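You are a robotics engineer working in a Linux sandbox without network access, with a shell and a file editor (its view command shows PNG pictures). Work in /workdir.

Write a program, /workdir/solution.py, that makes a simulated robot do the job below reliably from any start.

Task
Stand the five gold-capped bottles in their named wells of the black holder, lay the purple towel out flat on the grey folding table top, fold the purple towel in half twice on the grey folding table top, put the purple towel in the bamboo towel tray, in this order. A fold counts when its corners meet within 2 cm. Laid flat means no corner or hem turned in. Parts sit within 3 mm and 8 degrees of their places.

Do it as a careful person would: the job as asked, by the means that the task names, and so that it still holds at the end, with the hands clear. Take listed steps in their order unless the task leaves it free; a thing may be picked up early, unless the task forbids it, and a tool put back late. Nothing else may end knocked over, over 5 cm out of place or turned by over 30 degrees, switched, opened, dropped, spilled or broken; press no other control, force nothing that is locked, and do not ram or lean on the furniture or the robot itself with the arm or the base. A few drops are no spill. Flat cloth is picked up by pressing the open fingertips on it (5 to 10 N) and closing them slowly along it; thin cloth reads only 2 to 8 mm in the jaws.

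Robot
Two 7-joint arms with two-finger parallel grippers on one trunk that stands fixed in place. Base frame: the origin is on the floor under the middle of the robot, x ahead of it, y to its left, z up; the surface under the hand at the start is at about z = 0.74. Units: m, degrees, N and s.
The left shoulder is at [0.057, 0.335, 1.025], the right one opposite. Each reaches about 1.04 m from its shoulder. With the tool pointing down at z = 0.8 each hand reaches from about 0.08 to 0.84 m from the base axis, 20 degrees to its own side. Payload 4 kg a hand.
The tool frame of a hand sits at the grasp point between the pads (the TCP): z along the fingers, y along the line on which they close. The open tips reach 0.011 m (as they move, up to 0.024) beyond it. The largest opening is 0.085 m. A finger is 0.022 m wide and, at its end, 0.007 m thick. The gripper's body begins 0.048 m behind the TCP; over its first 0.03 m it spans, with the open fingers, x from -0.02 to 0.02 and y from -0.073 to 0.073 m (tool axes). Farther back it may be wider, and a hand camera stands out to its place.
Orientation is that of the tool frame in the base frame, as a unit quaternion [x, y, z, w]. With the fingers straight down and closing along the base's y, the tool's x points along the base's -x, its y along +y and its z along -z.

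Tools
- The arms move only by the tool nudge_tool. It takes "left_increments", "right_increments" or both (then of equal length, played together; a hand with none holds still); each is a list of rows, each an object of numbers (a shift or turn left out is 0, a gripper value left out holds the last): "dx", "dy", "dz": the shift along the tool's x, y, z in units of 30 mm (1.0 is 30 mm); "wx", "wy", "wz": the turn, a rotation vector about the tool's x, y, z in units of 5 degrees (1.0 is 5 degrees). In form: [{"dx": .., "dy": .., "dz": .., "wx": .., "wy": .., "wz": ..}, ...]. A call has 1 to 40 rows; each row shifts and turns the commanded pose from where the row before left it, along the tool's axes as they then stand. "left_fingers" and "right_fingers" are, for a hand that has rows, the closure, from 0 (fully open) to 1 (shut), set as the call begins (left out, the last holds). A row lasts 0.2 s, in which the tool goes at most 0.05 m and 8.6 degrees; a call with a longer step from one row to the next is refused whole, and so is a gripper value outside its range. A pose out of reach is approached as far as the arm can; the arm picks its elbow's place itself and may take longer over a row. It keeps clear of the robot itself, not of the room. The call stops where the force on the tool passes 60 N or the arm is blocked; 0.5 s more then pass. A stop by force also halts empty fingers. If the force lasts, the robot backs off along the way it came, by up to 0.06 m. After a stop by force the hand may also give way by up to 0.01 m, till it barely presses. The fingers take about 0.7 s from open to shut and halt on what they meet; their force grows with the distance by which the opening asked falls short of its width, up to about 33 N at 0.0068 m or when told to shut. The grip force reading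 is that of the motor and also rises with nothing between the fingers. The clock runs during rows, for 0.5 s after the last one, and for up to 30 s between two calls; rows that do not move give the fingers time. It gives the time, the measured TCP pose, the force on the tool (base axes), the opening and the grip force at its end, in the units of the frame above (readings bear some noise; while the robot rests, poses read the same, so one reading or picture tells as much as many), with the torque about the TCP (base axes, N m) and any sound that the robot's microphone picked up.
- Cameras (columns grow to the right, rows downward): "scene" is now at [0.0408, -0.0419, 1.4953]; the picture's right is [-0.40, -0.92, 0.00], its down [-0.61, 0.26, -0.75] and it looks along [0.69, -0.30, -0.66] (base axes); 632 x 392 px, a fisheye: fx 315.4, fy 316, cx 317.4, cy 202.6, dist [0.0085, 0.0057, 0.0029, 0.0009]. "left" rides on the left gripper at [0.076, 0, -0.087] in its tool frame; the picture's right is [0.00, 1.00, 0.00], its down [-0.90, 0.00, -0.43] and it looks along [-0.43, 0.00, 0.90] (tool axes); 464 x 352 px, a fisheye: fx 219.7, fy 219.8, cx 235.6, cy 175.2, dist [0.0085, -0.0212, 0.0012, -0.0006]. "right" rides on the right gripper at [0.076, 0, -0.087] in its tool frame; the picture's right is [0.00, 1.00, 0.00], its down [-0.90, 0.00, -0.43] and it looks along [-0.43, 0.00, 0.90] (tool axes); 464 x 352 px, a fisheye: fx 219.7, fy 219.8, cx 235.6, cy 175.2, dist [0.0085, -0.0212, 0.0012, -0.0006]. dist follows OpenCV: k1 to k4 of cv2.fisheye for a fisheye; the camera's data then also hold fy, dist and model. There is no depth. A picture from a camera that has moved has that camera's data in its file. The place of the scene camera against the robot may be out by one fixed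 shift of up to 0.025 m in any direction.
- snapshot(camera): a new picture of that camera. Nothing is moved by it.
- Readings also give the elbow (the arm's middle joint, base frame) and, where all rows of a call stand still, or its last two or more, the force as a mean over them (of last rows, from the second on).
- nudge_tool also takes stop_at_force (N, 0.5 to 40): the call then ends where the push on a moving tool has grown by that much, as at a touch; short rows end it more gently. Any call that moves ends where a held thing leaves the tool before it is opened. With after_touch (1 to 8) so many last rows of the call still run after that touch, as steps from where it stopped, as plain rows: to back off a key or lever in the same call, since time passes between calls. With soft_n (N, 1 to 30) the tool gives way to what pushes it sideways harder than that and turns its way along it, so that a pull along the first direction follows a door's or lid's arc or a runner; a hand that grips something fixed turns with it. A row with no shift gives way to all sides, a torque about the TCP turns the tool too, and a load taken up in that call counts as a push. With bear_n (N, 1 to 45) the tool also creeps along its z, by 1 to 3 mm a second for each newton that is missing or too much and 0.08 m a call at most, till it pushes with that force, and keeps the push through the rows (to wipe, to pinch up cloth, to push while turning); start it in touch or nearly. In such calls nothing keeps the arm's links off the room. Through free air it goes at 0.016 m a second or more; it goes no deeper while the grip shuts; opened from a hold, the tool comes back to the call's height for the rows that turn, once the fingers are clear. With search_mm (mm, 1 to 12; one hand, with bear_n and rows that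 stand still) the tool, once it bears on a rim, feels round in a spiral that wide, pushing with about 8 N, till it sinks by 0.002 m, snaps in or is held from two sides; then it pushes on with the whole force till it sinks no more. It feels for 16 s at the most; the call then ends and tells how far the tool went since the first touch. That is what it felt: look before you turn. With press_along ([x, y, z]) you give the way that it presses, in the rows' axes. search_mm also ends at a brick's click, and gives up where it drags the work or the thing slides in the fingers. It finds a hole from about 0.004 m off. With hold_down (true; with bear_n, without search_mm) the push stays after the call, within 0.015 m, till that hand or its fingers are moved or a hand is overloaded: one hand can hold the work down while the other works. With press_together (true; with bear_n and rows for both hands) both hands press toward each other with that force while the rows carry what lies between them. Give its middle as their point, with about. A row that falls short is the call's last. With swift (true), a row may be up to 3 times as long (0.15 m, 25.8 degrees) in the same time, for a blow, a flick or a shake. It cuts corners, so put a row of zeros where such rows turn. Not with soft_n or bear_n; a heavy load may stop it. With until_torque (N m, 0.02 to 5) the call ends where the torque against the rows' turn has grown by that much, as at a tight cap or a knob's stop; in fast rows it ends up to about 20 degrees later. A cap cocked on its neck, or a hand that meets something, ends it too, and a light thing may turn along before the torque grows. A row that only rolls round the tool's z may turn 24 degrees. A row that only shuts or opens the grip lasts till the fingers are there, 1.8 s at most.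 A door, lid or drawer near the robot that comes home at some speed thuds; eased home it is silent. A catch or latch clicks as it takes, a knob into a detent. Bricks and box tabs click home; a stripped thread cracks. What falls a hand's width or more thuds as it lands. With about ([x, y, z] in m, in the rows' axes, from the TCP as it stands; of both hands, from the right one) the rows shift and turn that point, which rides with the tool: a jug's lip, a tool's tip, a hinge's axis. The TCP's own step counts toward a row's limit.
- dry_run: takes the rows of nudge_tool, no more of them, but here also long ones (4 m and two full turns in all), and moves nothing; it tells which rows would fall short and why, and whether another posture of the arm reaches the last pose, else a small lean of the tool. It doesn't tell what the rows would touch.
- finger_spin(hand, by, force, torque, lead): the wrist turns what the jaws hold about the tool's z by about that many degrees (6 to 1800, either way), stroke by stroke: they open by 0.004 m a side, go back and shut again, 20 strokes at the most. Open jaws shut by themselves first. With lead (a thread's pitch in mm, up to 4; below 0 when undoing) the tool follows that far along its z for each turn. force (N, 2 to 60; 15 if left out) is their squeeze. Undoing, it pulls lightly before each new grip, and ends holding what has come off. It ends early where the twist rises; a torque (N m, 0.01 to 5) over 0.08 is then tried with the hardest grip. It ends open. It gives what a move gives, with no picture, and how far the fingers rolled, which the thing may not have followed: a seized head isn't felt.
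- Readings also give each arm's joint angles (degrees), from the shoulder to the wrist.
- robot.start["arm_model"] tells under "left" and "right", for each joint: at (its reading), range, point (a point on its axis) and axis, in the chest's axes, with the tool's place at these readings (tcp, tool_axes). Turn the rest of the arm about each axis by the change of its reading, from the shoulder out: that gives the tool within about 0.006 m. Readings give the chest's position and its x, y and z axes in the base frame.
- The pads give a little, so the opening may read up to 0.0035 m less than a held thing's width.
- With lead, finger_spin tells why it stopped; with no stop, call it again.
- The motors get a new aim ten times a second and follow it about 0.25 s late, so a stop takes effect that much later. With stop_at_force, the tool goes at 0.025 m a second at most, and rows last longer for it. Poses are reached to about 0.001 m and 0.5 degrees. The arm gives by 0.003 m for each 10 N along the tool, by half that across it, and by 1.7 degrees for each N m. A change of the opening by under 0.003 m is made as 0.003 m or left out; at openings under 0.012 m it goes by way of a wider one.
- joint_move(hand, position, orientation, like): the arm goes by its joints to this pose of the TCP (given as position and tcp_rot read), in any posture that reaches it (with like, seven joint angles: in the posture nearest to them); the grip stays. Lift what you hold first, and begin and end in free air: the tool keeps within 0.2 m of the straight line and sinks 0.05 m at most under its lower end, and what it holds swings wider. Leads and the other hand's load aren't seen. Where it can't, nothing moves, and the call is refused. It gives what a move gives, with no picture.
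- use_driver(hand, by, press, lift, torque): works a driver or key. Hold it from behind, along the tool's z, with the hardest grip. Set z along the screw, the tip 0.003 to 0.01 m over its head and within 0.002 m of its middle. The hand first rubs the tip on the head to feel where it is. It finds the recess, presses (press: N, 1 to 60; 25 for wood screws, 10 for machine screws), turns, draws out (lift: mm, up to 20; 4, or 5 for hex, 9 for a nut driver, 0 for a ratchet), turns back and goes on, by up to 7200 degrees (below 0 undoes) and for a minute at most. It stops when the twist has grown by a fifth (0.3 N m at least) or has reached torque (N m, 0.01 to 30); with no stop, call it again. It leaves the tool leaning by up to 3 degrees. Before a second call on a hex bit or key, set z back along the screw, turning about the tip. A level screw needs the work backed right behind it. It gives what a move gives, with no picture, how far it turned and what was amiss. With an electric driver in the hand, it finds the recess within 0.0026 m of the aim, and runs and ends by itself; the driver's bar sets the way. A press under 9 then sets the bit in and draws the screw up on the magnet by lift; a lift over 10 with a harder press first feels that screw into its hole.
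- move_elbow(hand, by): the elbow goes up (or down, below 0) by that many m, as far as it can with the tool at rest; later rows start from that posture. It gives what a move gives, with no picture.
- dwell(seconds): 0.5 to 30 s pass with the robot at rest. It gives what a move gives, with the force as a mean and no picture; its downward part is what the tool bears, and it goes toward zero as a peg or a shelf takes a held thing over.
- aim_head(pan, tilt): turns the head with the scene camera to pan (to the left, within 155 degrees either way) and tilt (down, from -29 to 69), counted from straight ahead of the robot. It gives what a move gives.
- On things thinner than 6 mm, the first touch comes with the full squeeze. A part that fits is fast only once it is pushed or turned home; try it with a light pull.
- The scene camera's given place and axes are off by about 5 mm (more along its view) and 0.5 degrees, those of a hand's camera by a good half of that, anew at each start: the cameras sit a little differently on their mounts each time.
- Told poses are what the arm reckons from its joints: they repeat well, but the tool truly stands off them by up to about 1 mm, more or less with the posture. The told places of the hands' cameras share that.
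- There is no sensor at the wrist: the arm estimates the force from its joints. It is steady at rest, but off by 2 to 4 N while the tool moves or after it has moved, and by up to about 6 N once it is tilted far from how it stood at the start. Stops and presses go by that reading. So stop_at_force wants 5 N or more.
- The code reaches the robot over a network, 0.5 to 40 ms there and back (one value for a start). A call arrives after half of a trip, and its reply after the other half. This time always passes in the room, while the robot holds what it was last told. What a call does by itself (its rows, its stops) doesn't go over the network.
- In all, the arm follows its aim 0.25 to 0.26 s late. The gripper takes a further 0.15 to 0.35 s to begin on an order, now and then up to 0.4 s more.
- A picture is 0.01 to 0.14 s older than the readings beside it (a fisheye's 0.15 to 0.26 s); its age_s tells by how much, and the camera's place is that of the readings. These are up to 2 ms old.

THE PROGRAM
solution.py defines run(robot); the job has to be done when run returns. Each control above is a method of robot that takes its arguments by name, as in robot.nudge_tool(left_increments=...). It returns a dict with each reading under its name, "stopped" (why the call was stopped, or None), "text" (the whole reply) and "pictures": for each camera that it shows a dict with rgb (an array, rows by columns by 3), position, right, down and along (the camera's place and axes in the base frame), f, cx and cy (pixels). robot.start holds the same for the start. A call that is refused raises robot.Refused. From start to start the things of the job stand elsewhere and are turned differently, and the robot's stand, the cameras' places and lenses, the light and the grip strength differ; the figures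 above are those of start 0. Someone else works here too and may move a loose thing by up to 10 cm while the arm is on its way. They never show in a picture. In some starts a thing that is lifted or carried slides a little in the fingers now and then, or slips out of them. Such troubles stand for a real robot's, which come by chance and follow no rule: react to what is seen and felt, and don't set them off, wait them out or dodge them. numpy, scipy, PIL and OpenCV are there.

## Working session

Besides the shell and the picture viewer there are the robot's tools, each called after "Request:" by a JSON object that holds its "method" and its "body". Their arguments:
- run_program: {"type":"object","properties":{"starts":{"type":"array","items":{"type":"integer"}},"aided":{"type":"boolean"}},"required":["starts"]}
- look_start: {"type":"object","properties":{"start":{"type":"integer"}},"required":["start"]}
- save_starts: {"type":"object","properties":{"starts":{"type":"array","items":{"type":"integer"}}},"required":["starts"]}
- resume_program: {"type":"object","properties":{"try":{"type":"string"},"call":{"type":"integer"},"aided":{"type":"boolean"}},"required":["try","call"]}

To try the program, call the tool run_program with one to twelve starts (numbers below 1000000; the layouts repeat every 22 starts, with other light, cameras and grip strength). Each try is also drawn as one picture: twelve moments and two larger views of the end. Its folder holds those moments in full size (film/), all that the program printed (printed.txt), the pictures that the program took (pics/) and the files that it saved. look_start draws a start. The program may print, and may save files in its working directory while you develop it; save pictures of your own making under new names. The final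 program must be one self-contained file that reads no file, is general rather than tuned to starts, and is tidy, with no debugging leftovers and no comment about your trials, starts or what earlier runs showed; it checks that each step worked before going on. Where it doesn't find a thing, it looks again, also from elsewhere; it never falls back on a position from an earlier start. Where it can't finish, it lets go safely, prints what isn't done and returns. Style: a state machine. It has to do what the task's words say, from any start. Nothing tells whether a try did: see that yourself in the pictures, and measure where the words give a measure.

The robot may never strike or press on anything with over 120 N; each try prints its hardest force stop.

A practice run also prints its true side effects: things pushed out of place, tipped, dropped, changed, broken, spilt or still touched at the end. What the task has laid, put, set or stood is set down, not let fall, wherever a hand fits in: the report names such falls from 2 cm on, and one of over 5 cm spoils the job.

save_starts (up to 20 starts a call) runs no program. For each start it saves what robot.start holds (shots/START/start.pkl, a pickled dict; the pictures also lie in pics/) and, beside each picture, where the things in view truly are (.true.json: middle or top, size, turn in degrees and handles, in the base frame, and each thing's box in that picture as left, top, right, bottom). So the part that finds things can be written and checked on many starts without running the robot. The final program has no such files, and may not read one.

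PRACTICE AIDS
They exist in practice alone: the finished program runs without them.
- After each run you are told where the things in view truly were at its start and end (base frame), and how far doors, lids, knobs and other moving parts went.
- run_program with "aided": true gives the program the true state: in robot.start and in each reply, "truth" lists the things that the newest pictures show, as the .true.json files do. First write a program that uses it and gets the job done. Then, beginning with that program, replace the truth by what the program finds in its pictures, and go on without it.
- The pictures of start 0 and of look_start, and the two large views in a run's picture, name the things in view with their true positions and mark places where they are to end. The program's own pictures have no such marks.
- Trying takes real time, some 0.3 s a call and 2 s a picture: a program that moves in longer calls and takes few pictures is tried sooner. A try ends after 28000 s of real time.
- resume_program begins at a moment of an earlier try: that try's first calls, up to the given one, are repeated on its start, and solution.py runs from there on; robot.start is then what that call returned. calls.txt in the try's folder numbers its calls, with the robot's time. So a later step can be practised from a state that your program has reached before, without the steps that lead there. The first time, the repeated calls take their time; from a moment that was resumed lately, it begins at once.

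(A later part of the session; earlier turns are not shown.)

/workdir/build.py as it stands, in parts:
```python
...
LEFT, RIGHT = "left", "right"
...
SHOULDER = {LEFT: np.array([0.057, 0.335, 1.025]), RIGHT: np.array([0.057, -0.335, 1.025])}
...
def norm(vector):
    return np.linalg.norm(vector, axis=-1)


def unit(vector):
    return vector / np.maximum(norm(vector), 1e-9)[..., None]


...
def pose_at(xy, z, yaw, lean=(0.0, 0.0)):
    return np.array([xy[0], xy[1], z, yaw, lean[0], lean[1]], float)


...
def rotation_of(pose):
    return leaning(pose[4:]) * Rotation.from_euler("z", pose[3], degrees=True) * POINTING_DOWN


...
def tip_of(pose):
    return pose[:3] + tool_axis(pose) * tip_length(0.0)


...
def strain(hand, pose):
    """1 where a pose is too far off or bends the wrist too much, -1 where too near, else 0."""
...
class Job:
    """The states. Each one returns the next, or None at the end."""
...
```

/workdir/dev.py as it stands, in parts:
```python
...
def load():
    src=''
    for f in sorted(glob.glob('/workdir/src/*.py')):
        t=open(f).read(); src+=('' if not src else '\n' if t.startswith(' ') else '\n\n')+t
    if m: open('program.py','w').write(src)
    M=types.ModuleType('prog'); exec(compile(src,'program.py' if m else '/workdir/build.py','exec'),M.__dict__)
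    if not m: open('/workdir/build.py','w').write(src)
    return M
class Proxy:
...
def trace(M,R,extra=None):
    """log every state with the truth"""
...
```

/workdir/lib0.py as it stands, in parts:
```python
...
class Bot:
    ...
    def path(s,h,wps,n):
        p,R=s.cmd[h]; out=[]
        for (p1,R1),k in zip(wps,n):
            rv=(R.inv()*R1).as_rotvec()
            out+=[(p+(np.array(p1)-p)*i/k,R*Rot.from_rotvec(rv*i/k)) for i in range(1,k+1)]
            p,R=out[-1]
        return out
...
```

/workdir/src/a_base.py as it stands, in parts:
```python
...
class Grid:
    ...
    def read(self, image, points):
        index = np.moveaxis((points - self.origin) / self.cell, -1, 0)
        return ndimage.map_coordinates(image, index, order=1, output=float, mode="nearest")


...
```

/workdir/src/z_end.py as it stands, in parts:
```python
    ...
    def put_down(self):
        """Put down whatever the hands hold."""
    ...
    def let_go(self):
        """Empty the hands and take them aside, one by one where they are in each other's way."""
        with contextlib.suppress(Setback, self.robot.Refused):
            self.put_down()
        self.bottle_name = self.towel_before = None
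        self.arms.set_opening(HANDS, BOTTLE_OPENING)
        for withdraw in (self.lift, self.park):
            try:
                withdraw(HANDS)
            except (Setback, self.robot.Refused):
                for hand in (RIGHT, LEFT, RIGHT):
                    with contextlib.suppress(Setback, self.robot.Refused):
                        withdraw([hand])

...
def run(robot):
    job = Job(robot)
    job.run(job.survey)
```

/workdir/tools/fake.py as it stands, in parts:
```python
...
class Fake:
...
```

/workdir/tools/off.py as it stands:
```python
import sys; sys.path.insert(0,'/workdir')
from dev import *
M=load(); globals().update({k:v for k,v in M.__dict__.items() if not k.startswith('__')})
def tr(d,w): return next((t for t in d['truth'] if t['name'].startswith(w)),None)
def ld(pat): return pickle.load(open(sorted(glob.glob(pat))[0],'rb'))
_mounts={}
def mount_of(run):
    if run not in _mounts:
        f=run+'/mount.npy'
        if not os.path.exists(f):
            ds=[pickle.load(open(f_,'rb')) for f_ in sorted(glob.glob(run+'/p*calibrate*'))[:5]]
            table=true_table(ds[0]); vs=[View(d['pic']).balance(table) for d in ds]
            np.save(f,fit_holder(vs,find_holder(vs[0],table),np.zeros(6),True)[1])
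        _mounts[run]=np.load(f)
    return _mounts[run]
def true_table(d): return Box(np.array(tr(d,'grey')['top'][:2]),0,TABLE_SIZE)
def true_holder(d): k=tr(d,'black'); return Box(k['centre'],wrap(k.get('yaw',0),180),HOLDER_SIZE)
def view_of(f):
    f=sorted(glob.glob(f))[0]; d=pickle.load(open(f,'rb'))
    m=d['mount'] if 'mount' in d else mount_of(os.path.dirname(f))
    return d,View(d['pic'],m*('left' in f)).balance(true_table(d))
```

```bash
cd /workdir; python - <<'E'
s=open('src/z_end.py').read()
s=s.replace('''        with contextlib.suppress(Setback, self.robot.Refused):
            self.put_down()
        self.bottle_name''','''        for _ in range(3):
            with contextlib.suppress(Setback, self.robot.Refused):
                self.put_down()
                break
        self.bottle_name''')
open('src/z_end.py','w').write(s)
E
cp solution.py v/wrapper_exp2.py
cat > tools/smoke.py <<'E'
"""smoke.py RUN: the real states on the kinematic stand-in, with pictures of that run"""
import sys,os,tempfile; sys.path.insert(0,'/workdir'); sys.path.insert(0,'/workdir/tools')
from fake import Fake
import dev; M=dev.load(); R=dev.Proxy(Fake(sys.argv[1])); os.chdir(tempfile.mkdtemp())
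if len(sys.argv)>2: M.Job.check_wells=lambda s: s.after_bottles
M.MAX_VISITS=3; dev.trace(M,R); M.run(R)
E
python tools/smoke.py 029_start272 nob 2>&1 | cut -c1-160 | head -60; python tools/smoke.py 029_start266 nob 2>&1 | cut -c1-160 | tail -22
```

```text
[0 t=6 real=0] > survey 
[3 t=7 real=1] > calibrate 
[13 t=21 real=2] > check_wells 
[13 t=21 real=2] > find_work_spot 
[15 t=26 real=2] > look_at_towel 
[19 t=32 real=3] > fold_once 
[30 t=54 real=3] > check_first_fold 
[33 t=60 real=3] > fold_twice 
[45 t=84 real=3] > check_second_fold 
[48 t=91 real=3] > stow 
[65 t=124 real=4] > check_tray 
[68 t=132 real=4] > look_back 
[68 t=132 real=4] > check_wells 
[68 t=132 real=4] > finish 
PRINT Not done: bottles in their wells
Not done: bottles in their wells
[0 t=9 real=0] > survey 
[3 t=10 real=1] > calibrate 
[13 t=24 real=2] > check_wells 
[13 t=24 real=2] > find_work_spot 
[15 t=29 real=2] > look_at_towel 
[19 t=35 real=3] > shake_out 
[32 t=68 real=3] > look_at_towel 
[37 t=79 real=3] > shake_out 
[50 t=112 real=4] > look_at_towel 
[55 t=123 real=4] > shake_out 
[68 t=156 real=4] > finish 
PRINT Not done: bottles in their wells; towel laid flat; first fold; second fold; towel in the tray
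Not done: bottles in their wells; towel laid flat; first fold; second fold; towel in the tray
```

```bash
cd /workdir; python -c "import dev; dev.load()"; cp build.py solution.py; cp build.py v/sol_030.py
```

```text
(no output)
```

Request:
{"method": "run_program", "body": {"starts": [308,310,312,314,316,318,319,320,321,324,327,329]}}

```text
start 308: the program ran to its end; ended at 585 s after 268 calls; force stops 0; side effects: none; picture: runs/030_start308/film.png
truly, at the start (base frame, m): green cuticle gel bottle middle [0.389, 0.255, 0.777], turned 135.0 degrees; blue primer bottle middle [0.462, 0.245, 0.777], turned -123.0 degrees; pink base coat bottle middle [0.586, 0.256, 0.777], turned -14.0 degrees; red color coat bottle middle [0.543, 0.317, 0.777], turned -161.0 degrees; white top coat bottle middle [0.536, 0.248, 0.777], turned 65.0 degrees; purple towel middle [0.775, -0.05, 0.759], its own corners [[0.893, 0.004, 0.744], [0.793, -0.063, 0.743], [0.802, -0.173, 0.743], [0.641, -0.014, 0.743]], 31% lying open; grey folding table top top [0.62, -0.27, 0.74], turned -90.0 degrees; towel tray top [0.48, 0.07, 0.745], turned -90.0 degrees; bamboo towel tray middle [0.48, 0.07, 0.751], turned -90.0 degrees; black bottle holder middle [0.67, 0.202, 0.751], turned -90.0 degrees
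truly, at the end (base frame, m): green cuticle gel bottle middle [0.671, 0.294, 0.784], turned 90.0 degrees; blue primer bottle middle [0.669, 0.247, 0.784], turned 180.0 degrees; pink base coat bottle middle [0.669, 0.201, 0.784], turned -90.0 degrees; red color coat bottle middle [0.669, 0.155, 0.784], turned 180.0 degrees; white top coat bottle middle [0.669, 0.109, 0.784], turned 89.0 degrees; purple towel middle [0.482, 0.067, 0.759], its own corners [[0.561, 0.005, 0.762], [0.558, 0.008, 0.767], [0.568, -0.01, 0.75], [0.56, 0.005, 0.754]], 26% lying open; grey folding table top top [0.62, -0.27, 0.74], turned -90.0 degrees; towel tray top [0.48, 0.07, 0.745], turned -90.0 degrees; folded yellow t-shirt middle [0.48, -0.745, 0.771], turned -89.0 degrees; folded yellow t-shirt middle [0.49, -0.741, 0.75], turned -91.0 degrees; bamboo towel tray middle [0.48, 0.07, 0.751], turned -90.0 degrees; black bottle holder middle [0.67, 0.202, 0.751], turned -90.0 degrees
first fold: off by 1 mm more than allowed, starting over
The job is done.

start 310: the program ran to its end; ended at 550 s after 250 calls; force stops 0; side effects: none; picture: runs/030_start310/film.png
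truly, at the start (base frame, m): green cuticle gel bottle middle [0.444, 0.417, 0.777], turned 50.0 degrees; blue primer bottle middle [0.428, 0.356, 0.777], turned 104.0 degrees; pink base coat bottle middle [0.358, 0.328, 0.777], turned -95.0 degrees; red color coat bottle middle [0.375, 0.407, 0.777], turned -25.0 degrees; white top coat bottle middle [0.307, 0.425, 0.777], turned 13.0 degrees; purple towel middle [0.7, -0.017, 0.759], its own corners [[0.806, 0.061, 0.746], [0.721, -0.025, 0.742], [0.761, -0.131, 0.748], [0.558, -0.013, 0.743]], 31% lying open; grey folding table top top [0.57, -0.17, 0.74], turned -90.0 degrees; towel tray top [0.43, 0.17, 0.745], turned -90.0 degrees; black bottle holder middle [0.62, 0.302, 0.751], turned -90.0 degrees; bamboo towel tray middle [0.43, 0.17, 0.751], turned -90.0 degrees
truly, at the end (base frame, m): green cuticle gel bottle middle [0.62, 0.394, 0.784], turned 90.0 degrees; blue primer bottle middle [0.62, 0.348, 0.784], turned -180.0 degrees; pink base coat bottle middle [0.62, 0.302, 0.784], turned 180.0 degrees; red color coat bottle middle [0.621, 0.256, 0.784], turned -90.0 degrees; white top coat bottle middle [0.62, 0.21, 0.784], turned 90.0 degrees; purple towel middle [0.428, 0.166, 0.759], its own corners [[0.502, 0.091, 0.754], [0.504, 0.085, 0.748], [0.496, 0.102, 0.769], [0.499, 0.091, 0.762]], 26% lying open; grey folding table top top [0.57, -0.17, 0.74], turned -90.0 degrees; towel tray top [0.43, 0.17, 0.745], turned -90.0 degrees; folded yellow t-shirt middle [0.43, -0.645, 0.771], turned -89.0 degrees; folded yellow t-shirt middle [0.44, -0.64, 0.75], turned -91.0 degrees; bamboo towel tray middle [0.43, 0.17, 0.751], turned -90.0 degrees; black bottle holder middle [0.62, 0.302, 0.751],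 turned -90.0 degrees; small yellow t-shirt middle [0.692, -0.612, 0.77], its own corners (two of the hem, then the upper outer ends) [[0.657, -0.628, 0.748], [0.685, -0.63, 0.741], [0.749, -0.697, 0.741], [0.664, -0.512, 0.741]], the middle of its top edge [0.734, -0.586, 0.741], 21% lying open
first fold: off by 25 mm more than allowed, starting over
The job is done.

start 312: the program ran to its end; ended at 626 s after 285 calls; force stops 0; side effects: none; picture: runs/030_start312/film.png
truly, at the start (base frame, m): green cuticle gel bottle middle [0.469, 0.18, 0.777], turned 165.0 degrees; blue primer bottle middle [0.385, 0.222, 0.777], turned -1.0 degrees; pink base coat bottle middle [0.506, 0.267, 0.777], turned -178.0 degrees; red color coat bottle middle [0.566, 0.267, 0.777], turned 49.0 degrees; white top coat bottle middle [0.551, 0.196, 0.777], turned -145.0 degrees; purple towel middle [0.76, -0.096, 0.76], its own corners [[0.876, -0.038, 0.745], [0.775, -0.109, 0.743], [0.799, -0.172, 0.766], [0.63, -0.083, 0.743]], 29% lying open; grey folding table top top [0.62, -0.32, 0.74], turned -90.0 degrees; towel tray top [0.48, 0.02, 0.745], turned -90.0 degrees; bamboo towel tray middle [0.48, 0.02, 0.751], turned -90.0 degrees; black bottle holder middle [0.67, 0.152, 0.751], turned -90.0 degrees
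truly, at the end (base frame, m): green cuticle gel bottle middle [0.67, 0.242, 0.784], turned 90.0 degrees; blue primer bottle middle [0.67, 0.196, 0.784], turned -90.0 degrees; pink base coat bottle middle [0.669, 0.15, 0.784], turned -90.0 degrees; red color coat bottle middle [0.669, 0.104, 0.784], turned 0.0 degrees; white top coat bottle middle [0.669, 0.059, 0.784], turned 180.0 degrees; purple towel middle [0.478, 0.019, 0.758], its own corners [[0.552, -0.057, 0.753], [0.553, -0.056, 0.748], [0.549, -0.049, 0.77], [0.554, -0.06, 0.758]], 26% lying open; grey folding table top top [0.62, -0.32, 0.74], turned -90.0 degrees; towel tray top [0.48, 0.02, 0.745], turned -90.0 degrees; folded yellow t-shirt middle [0.48, -0.794, 0.771], turned -89.0 degrees; folded yellow t-shirt middle [0.49, -0.79, 0.75], turned -91.0 degrees; bamboo towel tray middle [0.48, 0.02, 0.751], turned -90.0 degrees; black bottle holder middle [0.67, 0.15, 0.751], turned -90.0 degrees
towel in the tray: off by 0 mm more than allowed, starting over
The job is done.

start 314: the program ran to its end; ended at 462 s after 223 calls; force stops 0; side effects: none; picture: runs/030_start314/film.png
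truly, at the start (base frame, m): green cuticle gel bottle middle [0.501, 0.392, 0.777], turned 85.0 degrees; blue primer bottle middle [0.442, 0.353, 0.777], turned 115.0 degrees; pink base coat bottle middle [0.452, 0.428, 0.777], turned -172.0 degrees; red color coat bottle middle [0.55, 0.333, 0.777], turned -152.0 degrees; white top coat bottle middle [0.377, 0.363, 0.777], turned -134.0 degrees; purple towel middle [0.776, 0.05, 0.76], its own corners [[0.86, 0.147, 0.748], [0.791, 0.048, 0.742], [0.867, -0.006, 0.764], [0.642, 0.021, 0.743]], 29% lying open; grey folding table top top [0.62, -0.17, 0.74], turned -90.0 degrees; towel tray top [0.48, 0.17, 0.745], turned -90.0 degrees; black bottle holder middle [0.67, 0.302, 0.751], turned -90.0 degrees; bamboo towel tray middle [0.48, 0.17, 0.751], turned -90.0 degrees
truly, at the end (base frame, m): green cuticle gel bottle middle [0.67, 0.394, 0.784], turned 0.0 degrees; blue primer bottle middle [0.67, 0.347, 0.784], turned 90.0 degrees; pink base coat bottle middle [0.671, 0.301, 0.784], turned -180.0 degrees; red color coat bottle middle [0.67, 0.256, 0.784], turned -180.0 degrees; white top coat bottle middle [0.67, 0.21, 0.784], turned -180.0 degrees; purple towel middle [0.482, 0.164, 0.758], its own corners [[0.555, 0.091, 0.759], [0.561, 0.099, 0.754], [0.562, 0.081, 0.748], [0.553, 0.102, 0.77]], 26% lying open; grey folding table top top [0.62, -0.17, 0.74], turned -90.0 degrees; towel tray top [0.48, 0.17, 0.745], turned -90.0 degrees; folded yellow t-shirt middle [0.48, -0.645, 0.771], turned -89.0 degrees; folded yellow t-shirt middle [0.49, -0.641, 0.75], turned -91.0 degrees; bamboo towel tray middle [0.48, 0.17, 0.751], turned -90.0 degrees; black bottle holder middle [0.67, 0.302, 0.751],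 turned -90.0 degrees
spread: a pose was out of reach
The job is done.

start 316: the program ran to its end; ended at 1438 s after 584 calls; force stops 0; side effects: none; picture: runs/030_start316/film.png
truly, at the start (base frame, m): green cuticle gel bottle middle [0.461, 0.297, 0.777], turned -49.0 degrees; blue primer bottle middle [0.373, 0.231, 0.777], turned -40.0 degrees; pink base coat bottle middle [0.546, 0.307, 0.777], turned -18.0 degrees; red color coat bottle middle [0.453, 0.234, 0.777], turned -117.0 degrees; white top coat bottle middle [0.319, 0.305, 0.777], turned -133.0 degrees; purple towel middle [0.707, -0.045, 0.759], its own corners [[0.806, 0.033, 0.744], [0.726, -0.051, 0.743], [0.777, -0.14, 0.743], [0.556, -0.038, 0.743]], 32% lying open; grey folding table top top [0.57, -0.27, 0.74], turned -90.0 degrees; towel tray top [0.43, 0.07, 0.745], turned -90.0 degrees; black bottle holder middle [0.62, 0.202, 0.751], turned -90.0 degrees; bamboo towel tray middle [0.43, 0.07, 0.751], turned -90.0 degrees
truly, at the end (base frame, m): green cuticle gel bottle middle [0.62, 0.294, 0.784], turned -90.0 degrees; blue primer bottle middle [0.621, 0.247, 0.784], turned -89.0 degrees; pink base coat bottle middle [0.621, 0.203, 0.784], turned -90.0 degrees; red color coat bottle middle [0.62, 0.157, 0.784], turned -180.0 degrees; white top coat bottle middle [0.621, 0.111, 0.784], turned -180.0 degrees; purple towel middle [0.432, 0.072, 0.758], its own corners [[0.514, 0.011, 0.754], [0.513, 0.001, 0.748], [0.506, 0.01, 0.766], [0.511, -0.001, 0.753]], 25% lying open; grey folding table top top [0.57, -0.27, 0.74], turned -90.0 degrees; towel tray top [0.43, 0.07, 0.745], turned -90.0 degrees; folded yellow t-shirt middle [0.43, -0.745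, 0.771], turned -89.0 degrees; folded yellow t-shirt middle [0.44, -0.741, 0.75], turned -91.0 degrees; bamboo towel tray middle [0.43, 0.07, 0.751], turned -90.0 degrees; black bottle holder middle [0.62, 0.202, 0.751], turned -90.0 degrees; small yellow t-shirt middle [0.692, -0.712, 0.77], its own corners (two of the hem, then the upper outer ends) [[0.657, -0.728, 0.748], [0.684, -0.73, 0.741], [0.749, -0.798, 0.741], [0.663, -0.612, 0.741]], the middle of its top edge [0.734, -0.687, 0.741], 21% lying open
first fold: off by 8 mm more than allowed, starting over
towel in the tray: off by 0 mm more than allowed, starting over
towel in the tray: off by 2 mm more than allowed, starting over
The job is done.

start 318: the program ran to its end; ended at 551 s after 274 calls; force stops 0; side effects: none; picture: runs/030_start318/film.png
truly, at the start (base frame, m): green cuticle gel bottle middle [0.452, 0.462, 0.777], turned -80.0 degrees; blue primer bottle middle [0.6, 0.388, 0.777], turned 97.0 degrees; pink base coat bottle middle [0.431, 0.394, 0.777], turned 40.0 degrees; red color coat bottle middle [0.541, 0.384, 0.777], turned -150.0 degrees; white top coat bottle middle [0.53, 0.485, 0.777], turned 99.0 degrees; purple towel middle [0.774, 0.091, 0.762], its own corners [[0.856, 0.187, 0.746], [0.789, 0.083, 0.742], [0.86, 0.018, 0.765], [0.632, 0.085, 0.743]], 29% lying open; grey folding table top top [0.62, -0.12, 0.74], turned -90.0 degrees; towel tray top [0.48, 0.22, 0.745], turned -90.0 degrees; bamboo towel tray middle [0.48, 0.22, 0.751], turned -90.0 degrees; black bottle holder middle [0.67, 0.352, 0.751], turned -90.0 degrees
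truly, at the end (base frame, m): green cuticle gel bottle middle [0.671, 0.444, 0.784], turned -90.0 degrees; blue primer bottle middle [0.672, 0.399, 0.784], turned 180.0 degrees; pink base coat bottle middle [0.672, 0.353, 0.784], turned 0.0 degrees; red color coat bottle middle [0.671, 0.307, 0.784], turned 180.0 degrees; white top coat bottle middle [0.671, 0.261, 0.784], turned 179.0 degrees; purple towel middle [0.48, 0.216, 0.758], its own corners [[0.558, 0.142, 0.754], [0.558, 0.142, 0.748], [0.549, 0.152, 0.771], [0.555, 0.141, 0.759]], 25% lying open; grey folding table top top [0.62, -0.12, 0.74], turned -90.0 degrees; towel tray top [0.48, 0.22, 0.745], turned -90.0 degrees; folded yellow t-shirt middle [0.48, -0.594, 0.771], turned -89.0 degrees; folded yellow t-shirt middle [0.49, -0.59, 0.75], turned -91.0 degrees; bamboo towel tray middle [0.48, 0.22, 0.751], turned -90.0 degrees; black bottle holder middle [0.671, 0.352, 0.751], turned -91.0 degrees
insert_bottle: the blue bottle did not go into its well
spread: the fingers caught no cloth
The job is done.

start 319: the program ran to its end; ended at 503 s after 234 calls; force stops 0; side effects: none; picture: runs/030_start319/film.png
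truly, at the start (base frame, m): green cuticle gel bottle middle [0.638, 0.438, 0.777], turned -35.0 degrees; blue primer bottle middle [0.577, 0.437, 0.777], turned -30.0 degrees; pink base coat bottle middle [0.527, 0.513, 0.777], turned 73.0 degrees; red color coat bottle middle [0.619, 0.492, 0.777], turned -13.0 degrees; white top coat bottle middle [0.42, 0.476, 0.777], turned 69.0 degrees; purple towel middle [0.813, 0.123, 0.761], its own corners [[0.918, 0.199, 0.746], [0.829, 0.113, 0.742], [0.855, 0.014, 0.743], [0.689, 0.131, 0.743]], 28% lying open; grey folding table top top [0.67, -0.07, 0.74], turned -90.0 degrees; towel tray top [0.53, 0.27, 0.745], turned -90.0 degrees; bamboo towel tray middle [0.53, 0.27, 0.751], turned -90.0 degrees; black bottle holder middle [0.72, 0.402, 0.751], turned -90.0 degrees
truly, at the end (base frame, m): green cuticle gel bottle middle [0.719, 0.491, 0.784], turned -90.0 degrees; blue primer bottle middle [0.719, 0.445, 0.784], turned -90.0 degrees; pink base coat bottle middle [0.72, 0.399, 0.784], turned 1.0 degrees; red color coat bottle middle [0.721, 0.354, 0.784], turned 1.0 degrees; white top coat bottle middle [0.72, 0.308, 0.784], turned 1.0 degrees; purple towel middle [0.529, 0.272, 0.757], its own corners [[0.604, 0.199, 0.754], [0.606, 0.199, 0.748], [0.603, 0.208, 0.766], [0.605, 0.195, 0.761]], 26% lying open; grey folding table top top [0.67, -0.07, 0.74], turned -90.0 degrees; towel tray top [0.53, 0.27, 0.745], turned -90.0 degrees; folded yellow t-shirt middle [0.53, -0.545, 0.771], turned -89.0 degrees; folded yellow t-shirt middle [0.54, -0.541, 0.75], turned -91.0 degrees; bamboo towel tray middle [0.53, 0.27, 0.751], turned -90.0 degrees
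The job is done.

start 320: the program ran to its end; ended at 637 s after 285 calls; force stops 0; side effects: none; picture: runs/030_start320/film.png
truly, at the start (base frame, m): green cuticle gel bottle middle [0.395, 0.304, 0.777], turned -28.0 degrees; blue primer bottle middle [0.357, 0.374, 0.777], turned -93.0 degrees; pink base coat bottle middle [0.46, 0.356, 0.777], turned -128.0 degrees; red color coat bottle middle [0.51, 0.38, 0.777], turned 175.0 degrees; white top coat bottle middle [0.536, 0.303, 0.777], turned 136.0 degrees; purple towel middle [0.734, -0.057, 0.76], its own corners [[0.847, 0.007, 0.746], [0.747, -0.065, 0.743], [0.754, -0.206, 0.743], [0.592, -0.031, 0.743]], 34% lying open; grey folding table top top [0.57, -0.22, 0.74], turned -90.0 degrees; towel tray top [0.43, 0.12, 0.745], turned -90.0 degrees; black bottle holder middle [0.62, 0.252, 0.751], turned -90.0 degrees; bamboo towel tray middle [0.43, 0.12, 0.751], turned -90.0 degrees
truly, at the end (base frame, m): green cuticle gel bottle middle [0.62, 0.344, 0.784], turned -90.0 degrees; blue primer bottle middle [0.62, 0.297, 0.784], turned -180.0 degrees; pink base coat bottle middle [0.62, 0.252, 0.784], turned 180.0 degrees; red color coat bottle middle [0.62, 0.205, 0.784], turned 90.0 degrees; white top coat bottle middle [0.62, 0.16, 0.784], turned 90.0 degrees; purple towel middle [0.431, 0.115, 0.758], its own corners [[0.506, 0.044, 0.755], [0.507, 0.034, 0.748], [0.504, 0.053, 0.769], [0.507, 0.043, 0.764]], 25% lying open; grey folding table top top [0.57, -0.22, 0.74], turned -90.0 degrees; towel tray top [0.43, 0.12, 0.745], turned -90.0 degrees; folded yellow t-shirt middle [0.43, -0.695, 0.771], turned -89.0 degrees; folded yellow t-shirt middle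 [0.44, -0.691, 0.75], turned -91.0 degrees; bamboo towel tray middle [0.43, 0.12, 0.751], turned -90.0 degrees; black bottle holder middle [0.62, 0.252, 0.751], turned -90.0 degrees; small yellow t-shirt middle [0.692, -0.662, 0.77], its own corners (two of the hem, then the upper outer ends) [[0.657, -0.678, 0.748], [0.684, -0.68, 0.741], [0.749, -0.748, 0.741], [0.663, -0.562, 0.741]], the middle of its top edge [0.734, -0.637, 0.741], 21% lying open
second fold: off by 0 mm more than allowed, starting over
The job is done.

start 321: the program ran to its end; ended at 410 s after 202 calls; force stops 0; side effects: none; picture: runs/030_start321/film.png
truly, at the start (base frame, m): green cuticle gel bottle middle [0.451, 0.361, 0.777], turned -4.0 degrees; blue primer bottle middle [0.527, 0.39, 0.777], turned 149.0 degrees; pink base coat bottle middle [0.405, 0.356, 0.777], turned -7.0 degrees; red color coat bottle middle [0.616, 0.398, 0.777], turned 85.0 degrees; white top coat bottle middle [0.593, 0.33, 0.777], turned -82.0 degrees; purple towel middle [0.8, 0.008, 0.759], its own corners [[0.909, 0.073, 0.746], [0.815, -0.004, 0.743], [0.789, -0.147, 0.743], [0.669, 0.023, 0.743]], 32% lying open; grey folding table top top [0.67, -0.17, 0.74], turned -90.0 degrees; towel tray top [0.53, 0.17, 0.745], turned -90.0 degrees; bamboo towel tray middle [0.53, 0.17, 0.751], turned -90.0 degrees; black bottle holder middle [0.72, 0.302, 0.751], turned -90.0 degrees
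truly, at the end (base frame, m): green cuticle gel bottle middle [0.721, 0.394, 0.784], turned -90.0 degrees; blue primer bottle middle [0.721, 0.348, 0.784], turned 90.0 degrees; pink base coat bottle middle [0.719, 0.302, 0.784], turned -90.0 degrees; red color coat bottle middle [0.72, 0.256, 0.784], turned 90.0 degrees; white top coat bottle middle [0.72, 0.21, 0.784], turned -90.0 degrees; purple towel middle [0.53, 0.169, 0.758], its own corners [[0.602, 0.09, 0.762], [0.605, 0.092, 0.757], [0.612, 0.104, 0.749], [0.598, 0.099, 0.767]], 26% lying open; grey folding table top top [0.67, -0.17, 0.74], turned -90.0 degrees; towel tray top [0.53, 0.17, 0.745], turned -90.0 degrees; folded yellow t-shirt middle [0.53, -0.645, 0.771], turned -89.0 degrees; folded yellow t-shirt middle [0.54, -0.641, 0.75], turned -91.0 degrees; bamboo towel tray middle [0.53, 0.17, 0.751], turned -90.0 degrees
The job is done.

start 324: the program ran to its end; ended at 458 s after 225 calls; force stops 0; side effects: none; picture: runs/030_start324/film.png
truly, at the start (base frame, m): green cuticle gel bottle middle [0.467, 0.422, 0.777], turned 27.0 degrees; blue primer bottle middle [0.518, 0.439, 0.777], turned 85.0 degrees; pink base coat bottle middle [0.411, 0.436, 0.777], turned 114.0 degrees; red color coat bottle middle [0.349, 0.38, 0.777], turned 23.0 degrees; white top coat bottle middle [0.339, 0.438, 0.777], turned -54.0 degrees; purple towel middle [0.73, 0.045, 0.761], its own corners [[0.825, 0.129, 0.745], [0.748, 0.031, 0.743], [0.787, 0.001, 0.743], [0.6, 0.031, 0.743]], 28% lying open; grey folding table top top [0.57, -0.12, 0.74], turned -90.0 degrees; towel tray top [0.43, 0.22, 0.745], turned -90.0 degrees; black bottle holder middle [0.62, 0.352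, 0.751], turned -90.0 degrees; bamboo towel tray middle [0.43, 0.22, 0.751], turned -90.0 degrees
truly, at the end (base frame, m): green cuticle gel bottle middle [0.62, 0.443, 0.784], turned 90.0 degrees; blue primer bottle middle [0.619, 0.397, 0.784], turned 0.0 degrees; pink base coat bottle middle [0.62, 0.352, 0.784], turned -180.0 degrees; red color coat bottle middle [0.621, 0.305, 0.784], turned 0.0 degrees; white top coat bottle middle [0.62, 0.26, 0.784], turned -90.0 degrees; purple towel middle [0.432, 0.221, 0.758], its own corners [[0.504, 0.141, 0.761], [0.508, 0.149, 0.757], [0.514, 0.148, 0.748], [0.502, 0.156, 0.766]], 26% lying open; grey folding table top top [0.57, -0.12, 0.74], turned -90.0 degrees; towel tray top [0.43, 0.22, 0.745], turned -90.0 degrees; folded yellow t-shirt middle [0.43, -0.595, 0.771], turned -89.0 degrees; folded yellow t-shirt middle [0.44, -0.59, 0.75], turned -91.0 degrees; bamboo towel tray middle [0.43, 0.22, 0.751], turned -90.0 degrees; black bottle holder middle [0.62, 0.351, 0.751], turned -90.0 degrees; small yellow t-shirt middle [0.692, -0.562, 0.77], its own corners (two of the hem, then the upper outer ends) [[0.657, -0.578, 0.748], [0.685, -0.58, 0.741], [0.749, -0.647, 0.741], [0.664, -0.462, 0.741]], the middle of its top edge [0.734, -0.536, 0.741], 21% lying open
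The job is done.

start 327: the program ran to its end; ended at 448 s after 220 calls; force stops 0; side effects: none; picture: runs/030_start327/film.png
truly, at the start (base frame, m): green cuticle gel bottle middle [0.419, 0.366, 0.777], turned 121.0 degrees; blue primer bottle middle [0.471, 0.305, 0.777], turned -43.0 degrees; pink base coat bottle middle [0.405, 0.296, 0.777], turned -22.0 degrees; red color coat bottle middle [0.481, 0.392, 0.777], turned 167.0 degrees; white top coat bottle middle [0.588, 0.349, 0.777], turned -57.0 degrees; purple towel middle [0.772, -0.085, 0.759], its own corners [[0.877, -0.017, 0.745], [0.791, -0.094, 0.742], [0.837, -0.181, 0.743], [0.63, -0.08, 0.743]], 30% lying open; grey folding table top top [0.62, -0.22, 0.74], turned -90.0 degrees; towel tray top [0.48, 0.12, 0.745], turned -90.0 degrees; black bottle holder middle [0.67, 0.252, 0.751], turned -90.0 degrees; bamboo towel tray middle [0.48, 0.12, 0.751], turned -90.0 degrees
truly, at the end (base frame, m): green cuticle gel bottle middle [0.669, 0.343, 0.784], turned 90.0 degrees; blue primer bottle middle [0.67, 0.297, 0.784], turned -90.0 degrees; pink base coat bottle middle [0.67, 0.252, 0.784], turned -90.0 degrees; red color coat bottle middle [0.671, 0.206, 0.784], turned 90.0 degrees; white top coat bottle middle [0.671, 0.161, 0.784], turned -90.0 degrees; purple towel middle [0.481, 0.12, 0.757], its own corners [[0.554, 0.038, 0.76], [0.55, 0.052, 0.771], [0.558, 0.045, 0.748], [0.557, 0.045, 0.753]], 25% lying open; grey folding table top top [0.62, -0.22, 0.74], turned -90.0 degrees; towel tray top [0.48, 0.12, 0.745], turned -90.0 degrees; folded yellow t-shirt middle [0.48, -0.695, 0.771], turned -89.0 degrees; folded yellow t-shirt middle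 [0.49, -0.691, 0.75], turned -91.0 degrees; bamboo towel tray middle [0.48, 0.12, 0.751], turned -90.0 degrees; black bottle holder middle [0.67, 0.252, 0.751], turned -90.0 degrees
The job is done.

start 329: the simulator could not run this start; take another
```

```bash
cd /workdir; ls runs/030_start329 runs/030_start329/pics 2>&1 | head -30; tail -5 runs/030_start329/calls.txt; ls runs/030_start314; tail -3 runs/030_start314/calls.txt; ls runs/030_start314/pics | wc -l; ls -d runs/* | awk -F'start' '{ if ($2%22==21) print $0}'
```

```text
runs/030_start329:
pics
printed.txt
solution.py

runs/030_start329/pics:
000_left.json
000_left.png
000_right.json
000_right.png
000_scene.json
000_scene.png
004_scene.json
004_scene.png
006_left.json
006_left.png
009_left.json
009_left.png
011_left.json
011_left.png
014_left.json
014_left.png
016_left.json
016_left.png
019_left.json
019_left.png
021_left.json
021_left.png
024_left.json
024_left.png
calls.txt
film
film.png
pics
printed.txt
solution.py
221 458.7 s nudge_tool
222 459.4 s nudge_tool
223 462.1 s nudge_tool
84
runs/023_start131
runs/024_start131
runs/026_start241
runs/027_start241
runs/029_start285
runs/030_start329tail: cannot open 'runs/030_start329/calls.txt' for reading: No such file or directory
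```

View /workdir/runs/030_start314/film.png

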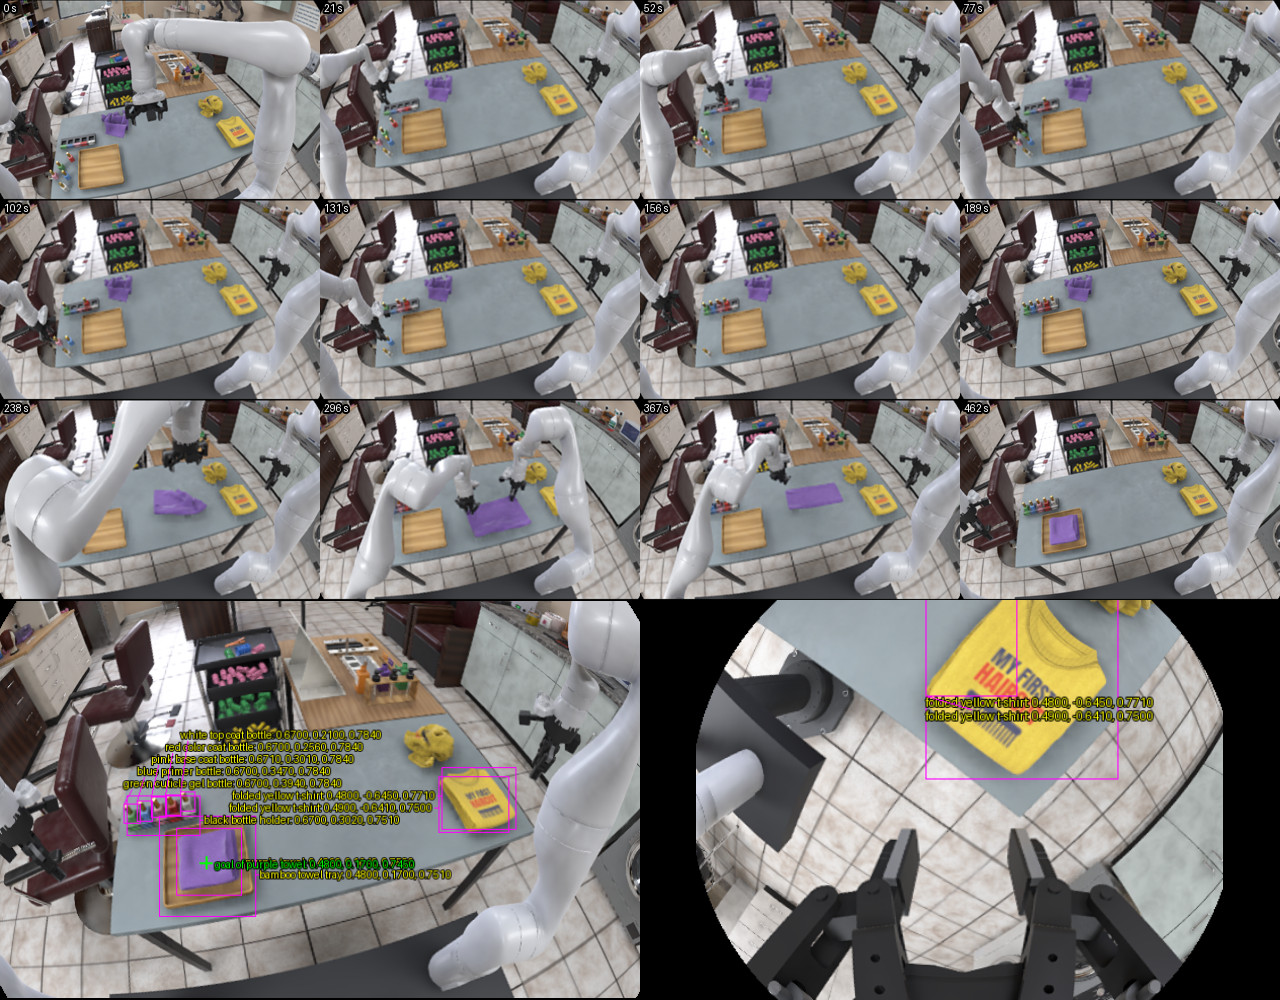

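```bash
cd /workdir; ls -l --time-style=full-iso runs/030_start329/pics | tail -6 | cut -c30-; ls -l --time-style=full-iso runs/030_start329/printed.txt runs/030_start316/calls.txt runs/030_start314/calls.txt runs/030_start308/calls.txt runs/029_start285/log.txt| cut -c25-; cat runs/030_start329/printed.txt; grep -n "while " build.py
cat > tools/t10.py <<'E'
from off import *
def count(hand,pose,pivot=None):
    pivot = tip_of(pose) if pivot is None else pivot
    arm = rotation_of(pose).inv().apply(pose[:3] - pivot)
    outward = unit(pivot[:2] - SHOULDER[hand][:2]); pose = pose.copy(); n=0
    while strain(hand, pose) and norm(pose[4:]) < 75 and n<400:
        pose[4:] += 0.5 * outward * strain(hand, pose); pose[:3] = pivot + rotation_of(pose).apply(arm); n+=1
    return n
for z in (.95,1.05,1.15,1.23):
    print(z,[(round(r,2)) for r in np.arange(.1,.9,.02) if count(RIGHT,pose_at(SHOULDER[RIGHT][:2]+(r,0),z,-140))>=400])
E
cd tools; timeout 200 python t10.py
```

```text
75 1970-01-01 00:00:00.000000000 +0000 397_left.json
25 1970-01-01 00:00:00.000000000 +0000 397_left.png
76 1970-01-01 00:00:00.000000000 +0000 416_left.json
76 1970-01-01 00:00:00.000000000 +0000 416_left.png
76 1970-01-01 00:00:00.000000000 +0000 418_left.json
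67 1970-01-01 00:00:00.000000000 +0000 418_left.png
 23609 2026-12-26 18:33:36.545539525 +0000 runs/029_start285/log.txt
  5902 1970-01-01 00:00:00.000000000 +0000 runs/030_start308/calls.txt
  4876 1970-01-01 00:00:00.000000000 +0000 runs/030_start314/calls.txt
 13274 1970-01-01 00:00:00.000000000 +0000 runs/030_start316/calls.txt
   297 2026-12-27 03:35:43.974911478 +0000 runs/030_start329/printed.txt
insert_bottle: stopped in row 4 (left hand): the held thing left the tool; the commanded pose is now the measured one
first fold: off by 13 mm more than allowed, starting over
first fold: off by 2 mm more than allowed, starting over
towel in the tray: off by 2 mm more than allowed, starting over
159:    while strain(hand, pose) and norm(pose[4:]) < 75:
1009:        while state and visits[state] < MAX_VISITS:
1118:        while spots and len(found) < len(self.wanted):
0.95 []
1.05 []
1.15 [np.float64(0.1), np.float64(0.12), np.float64(0.14), np.float64(0.16), np.float64(0.18), np.float64(0.2), np.float64(0.22), np.float64(0.24), np.float64(0.26), np.float64(0.28), np.float64(0.3), np.float64(0.32)]
1.23 [np.float64(0.1), np.float64(0.12), np.float64(0.14), np.float64(0.16), np.float64(0.18), np.float64(0.2), np.float64(0.22), np.float64(0.24), np.float64(0.26), np.float64(0.28), np.float64(0.3), np.float64(0.32), np.float64(0.34), np.float64(0.36), np.float64(0.38), np.float64(0.4)]
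```

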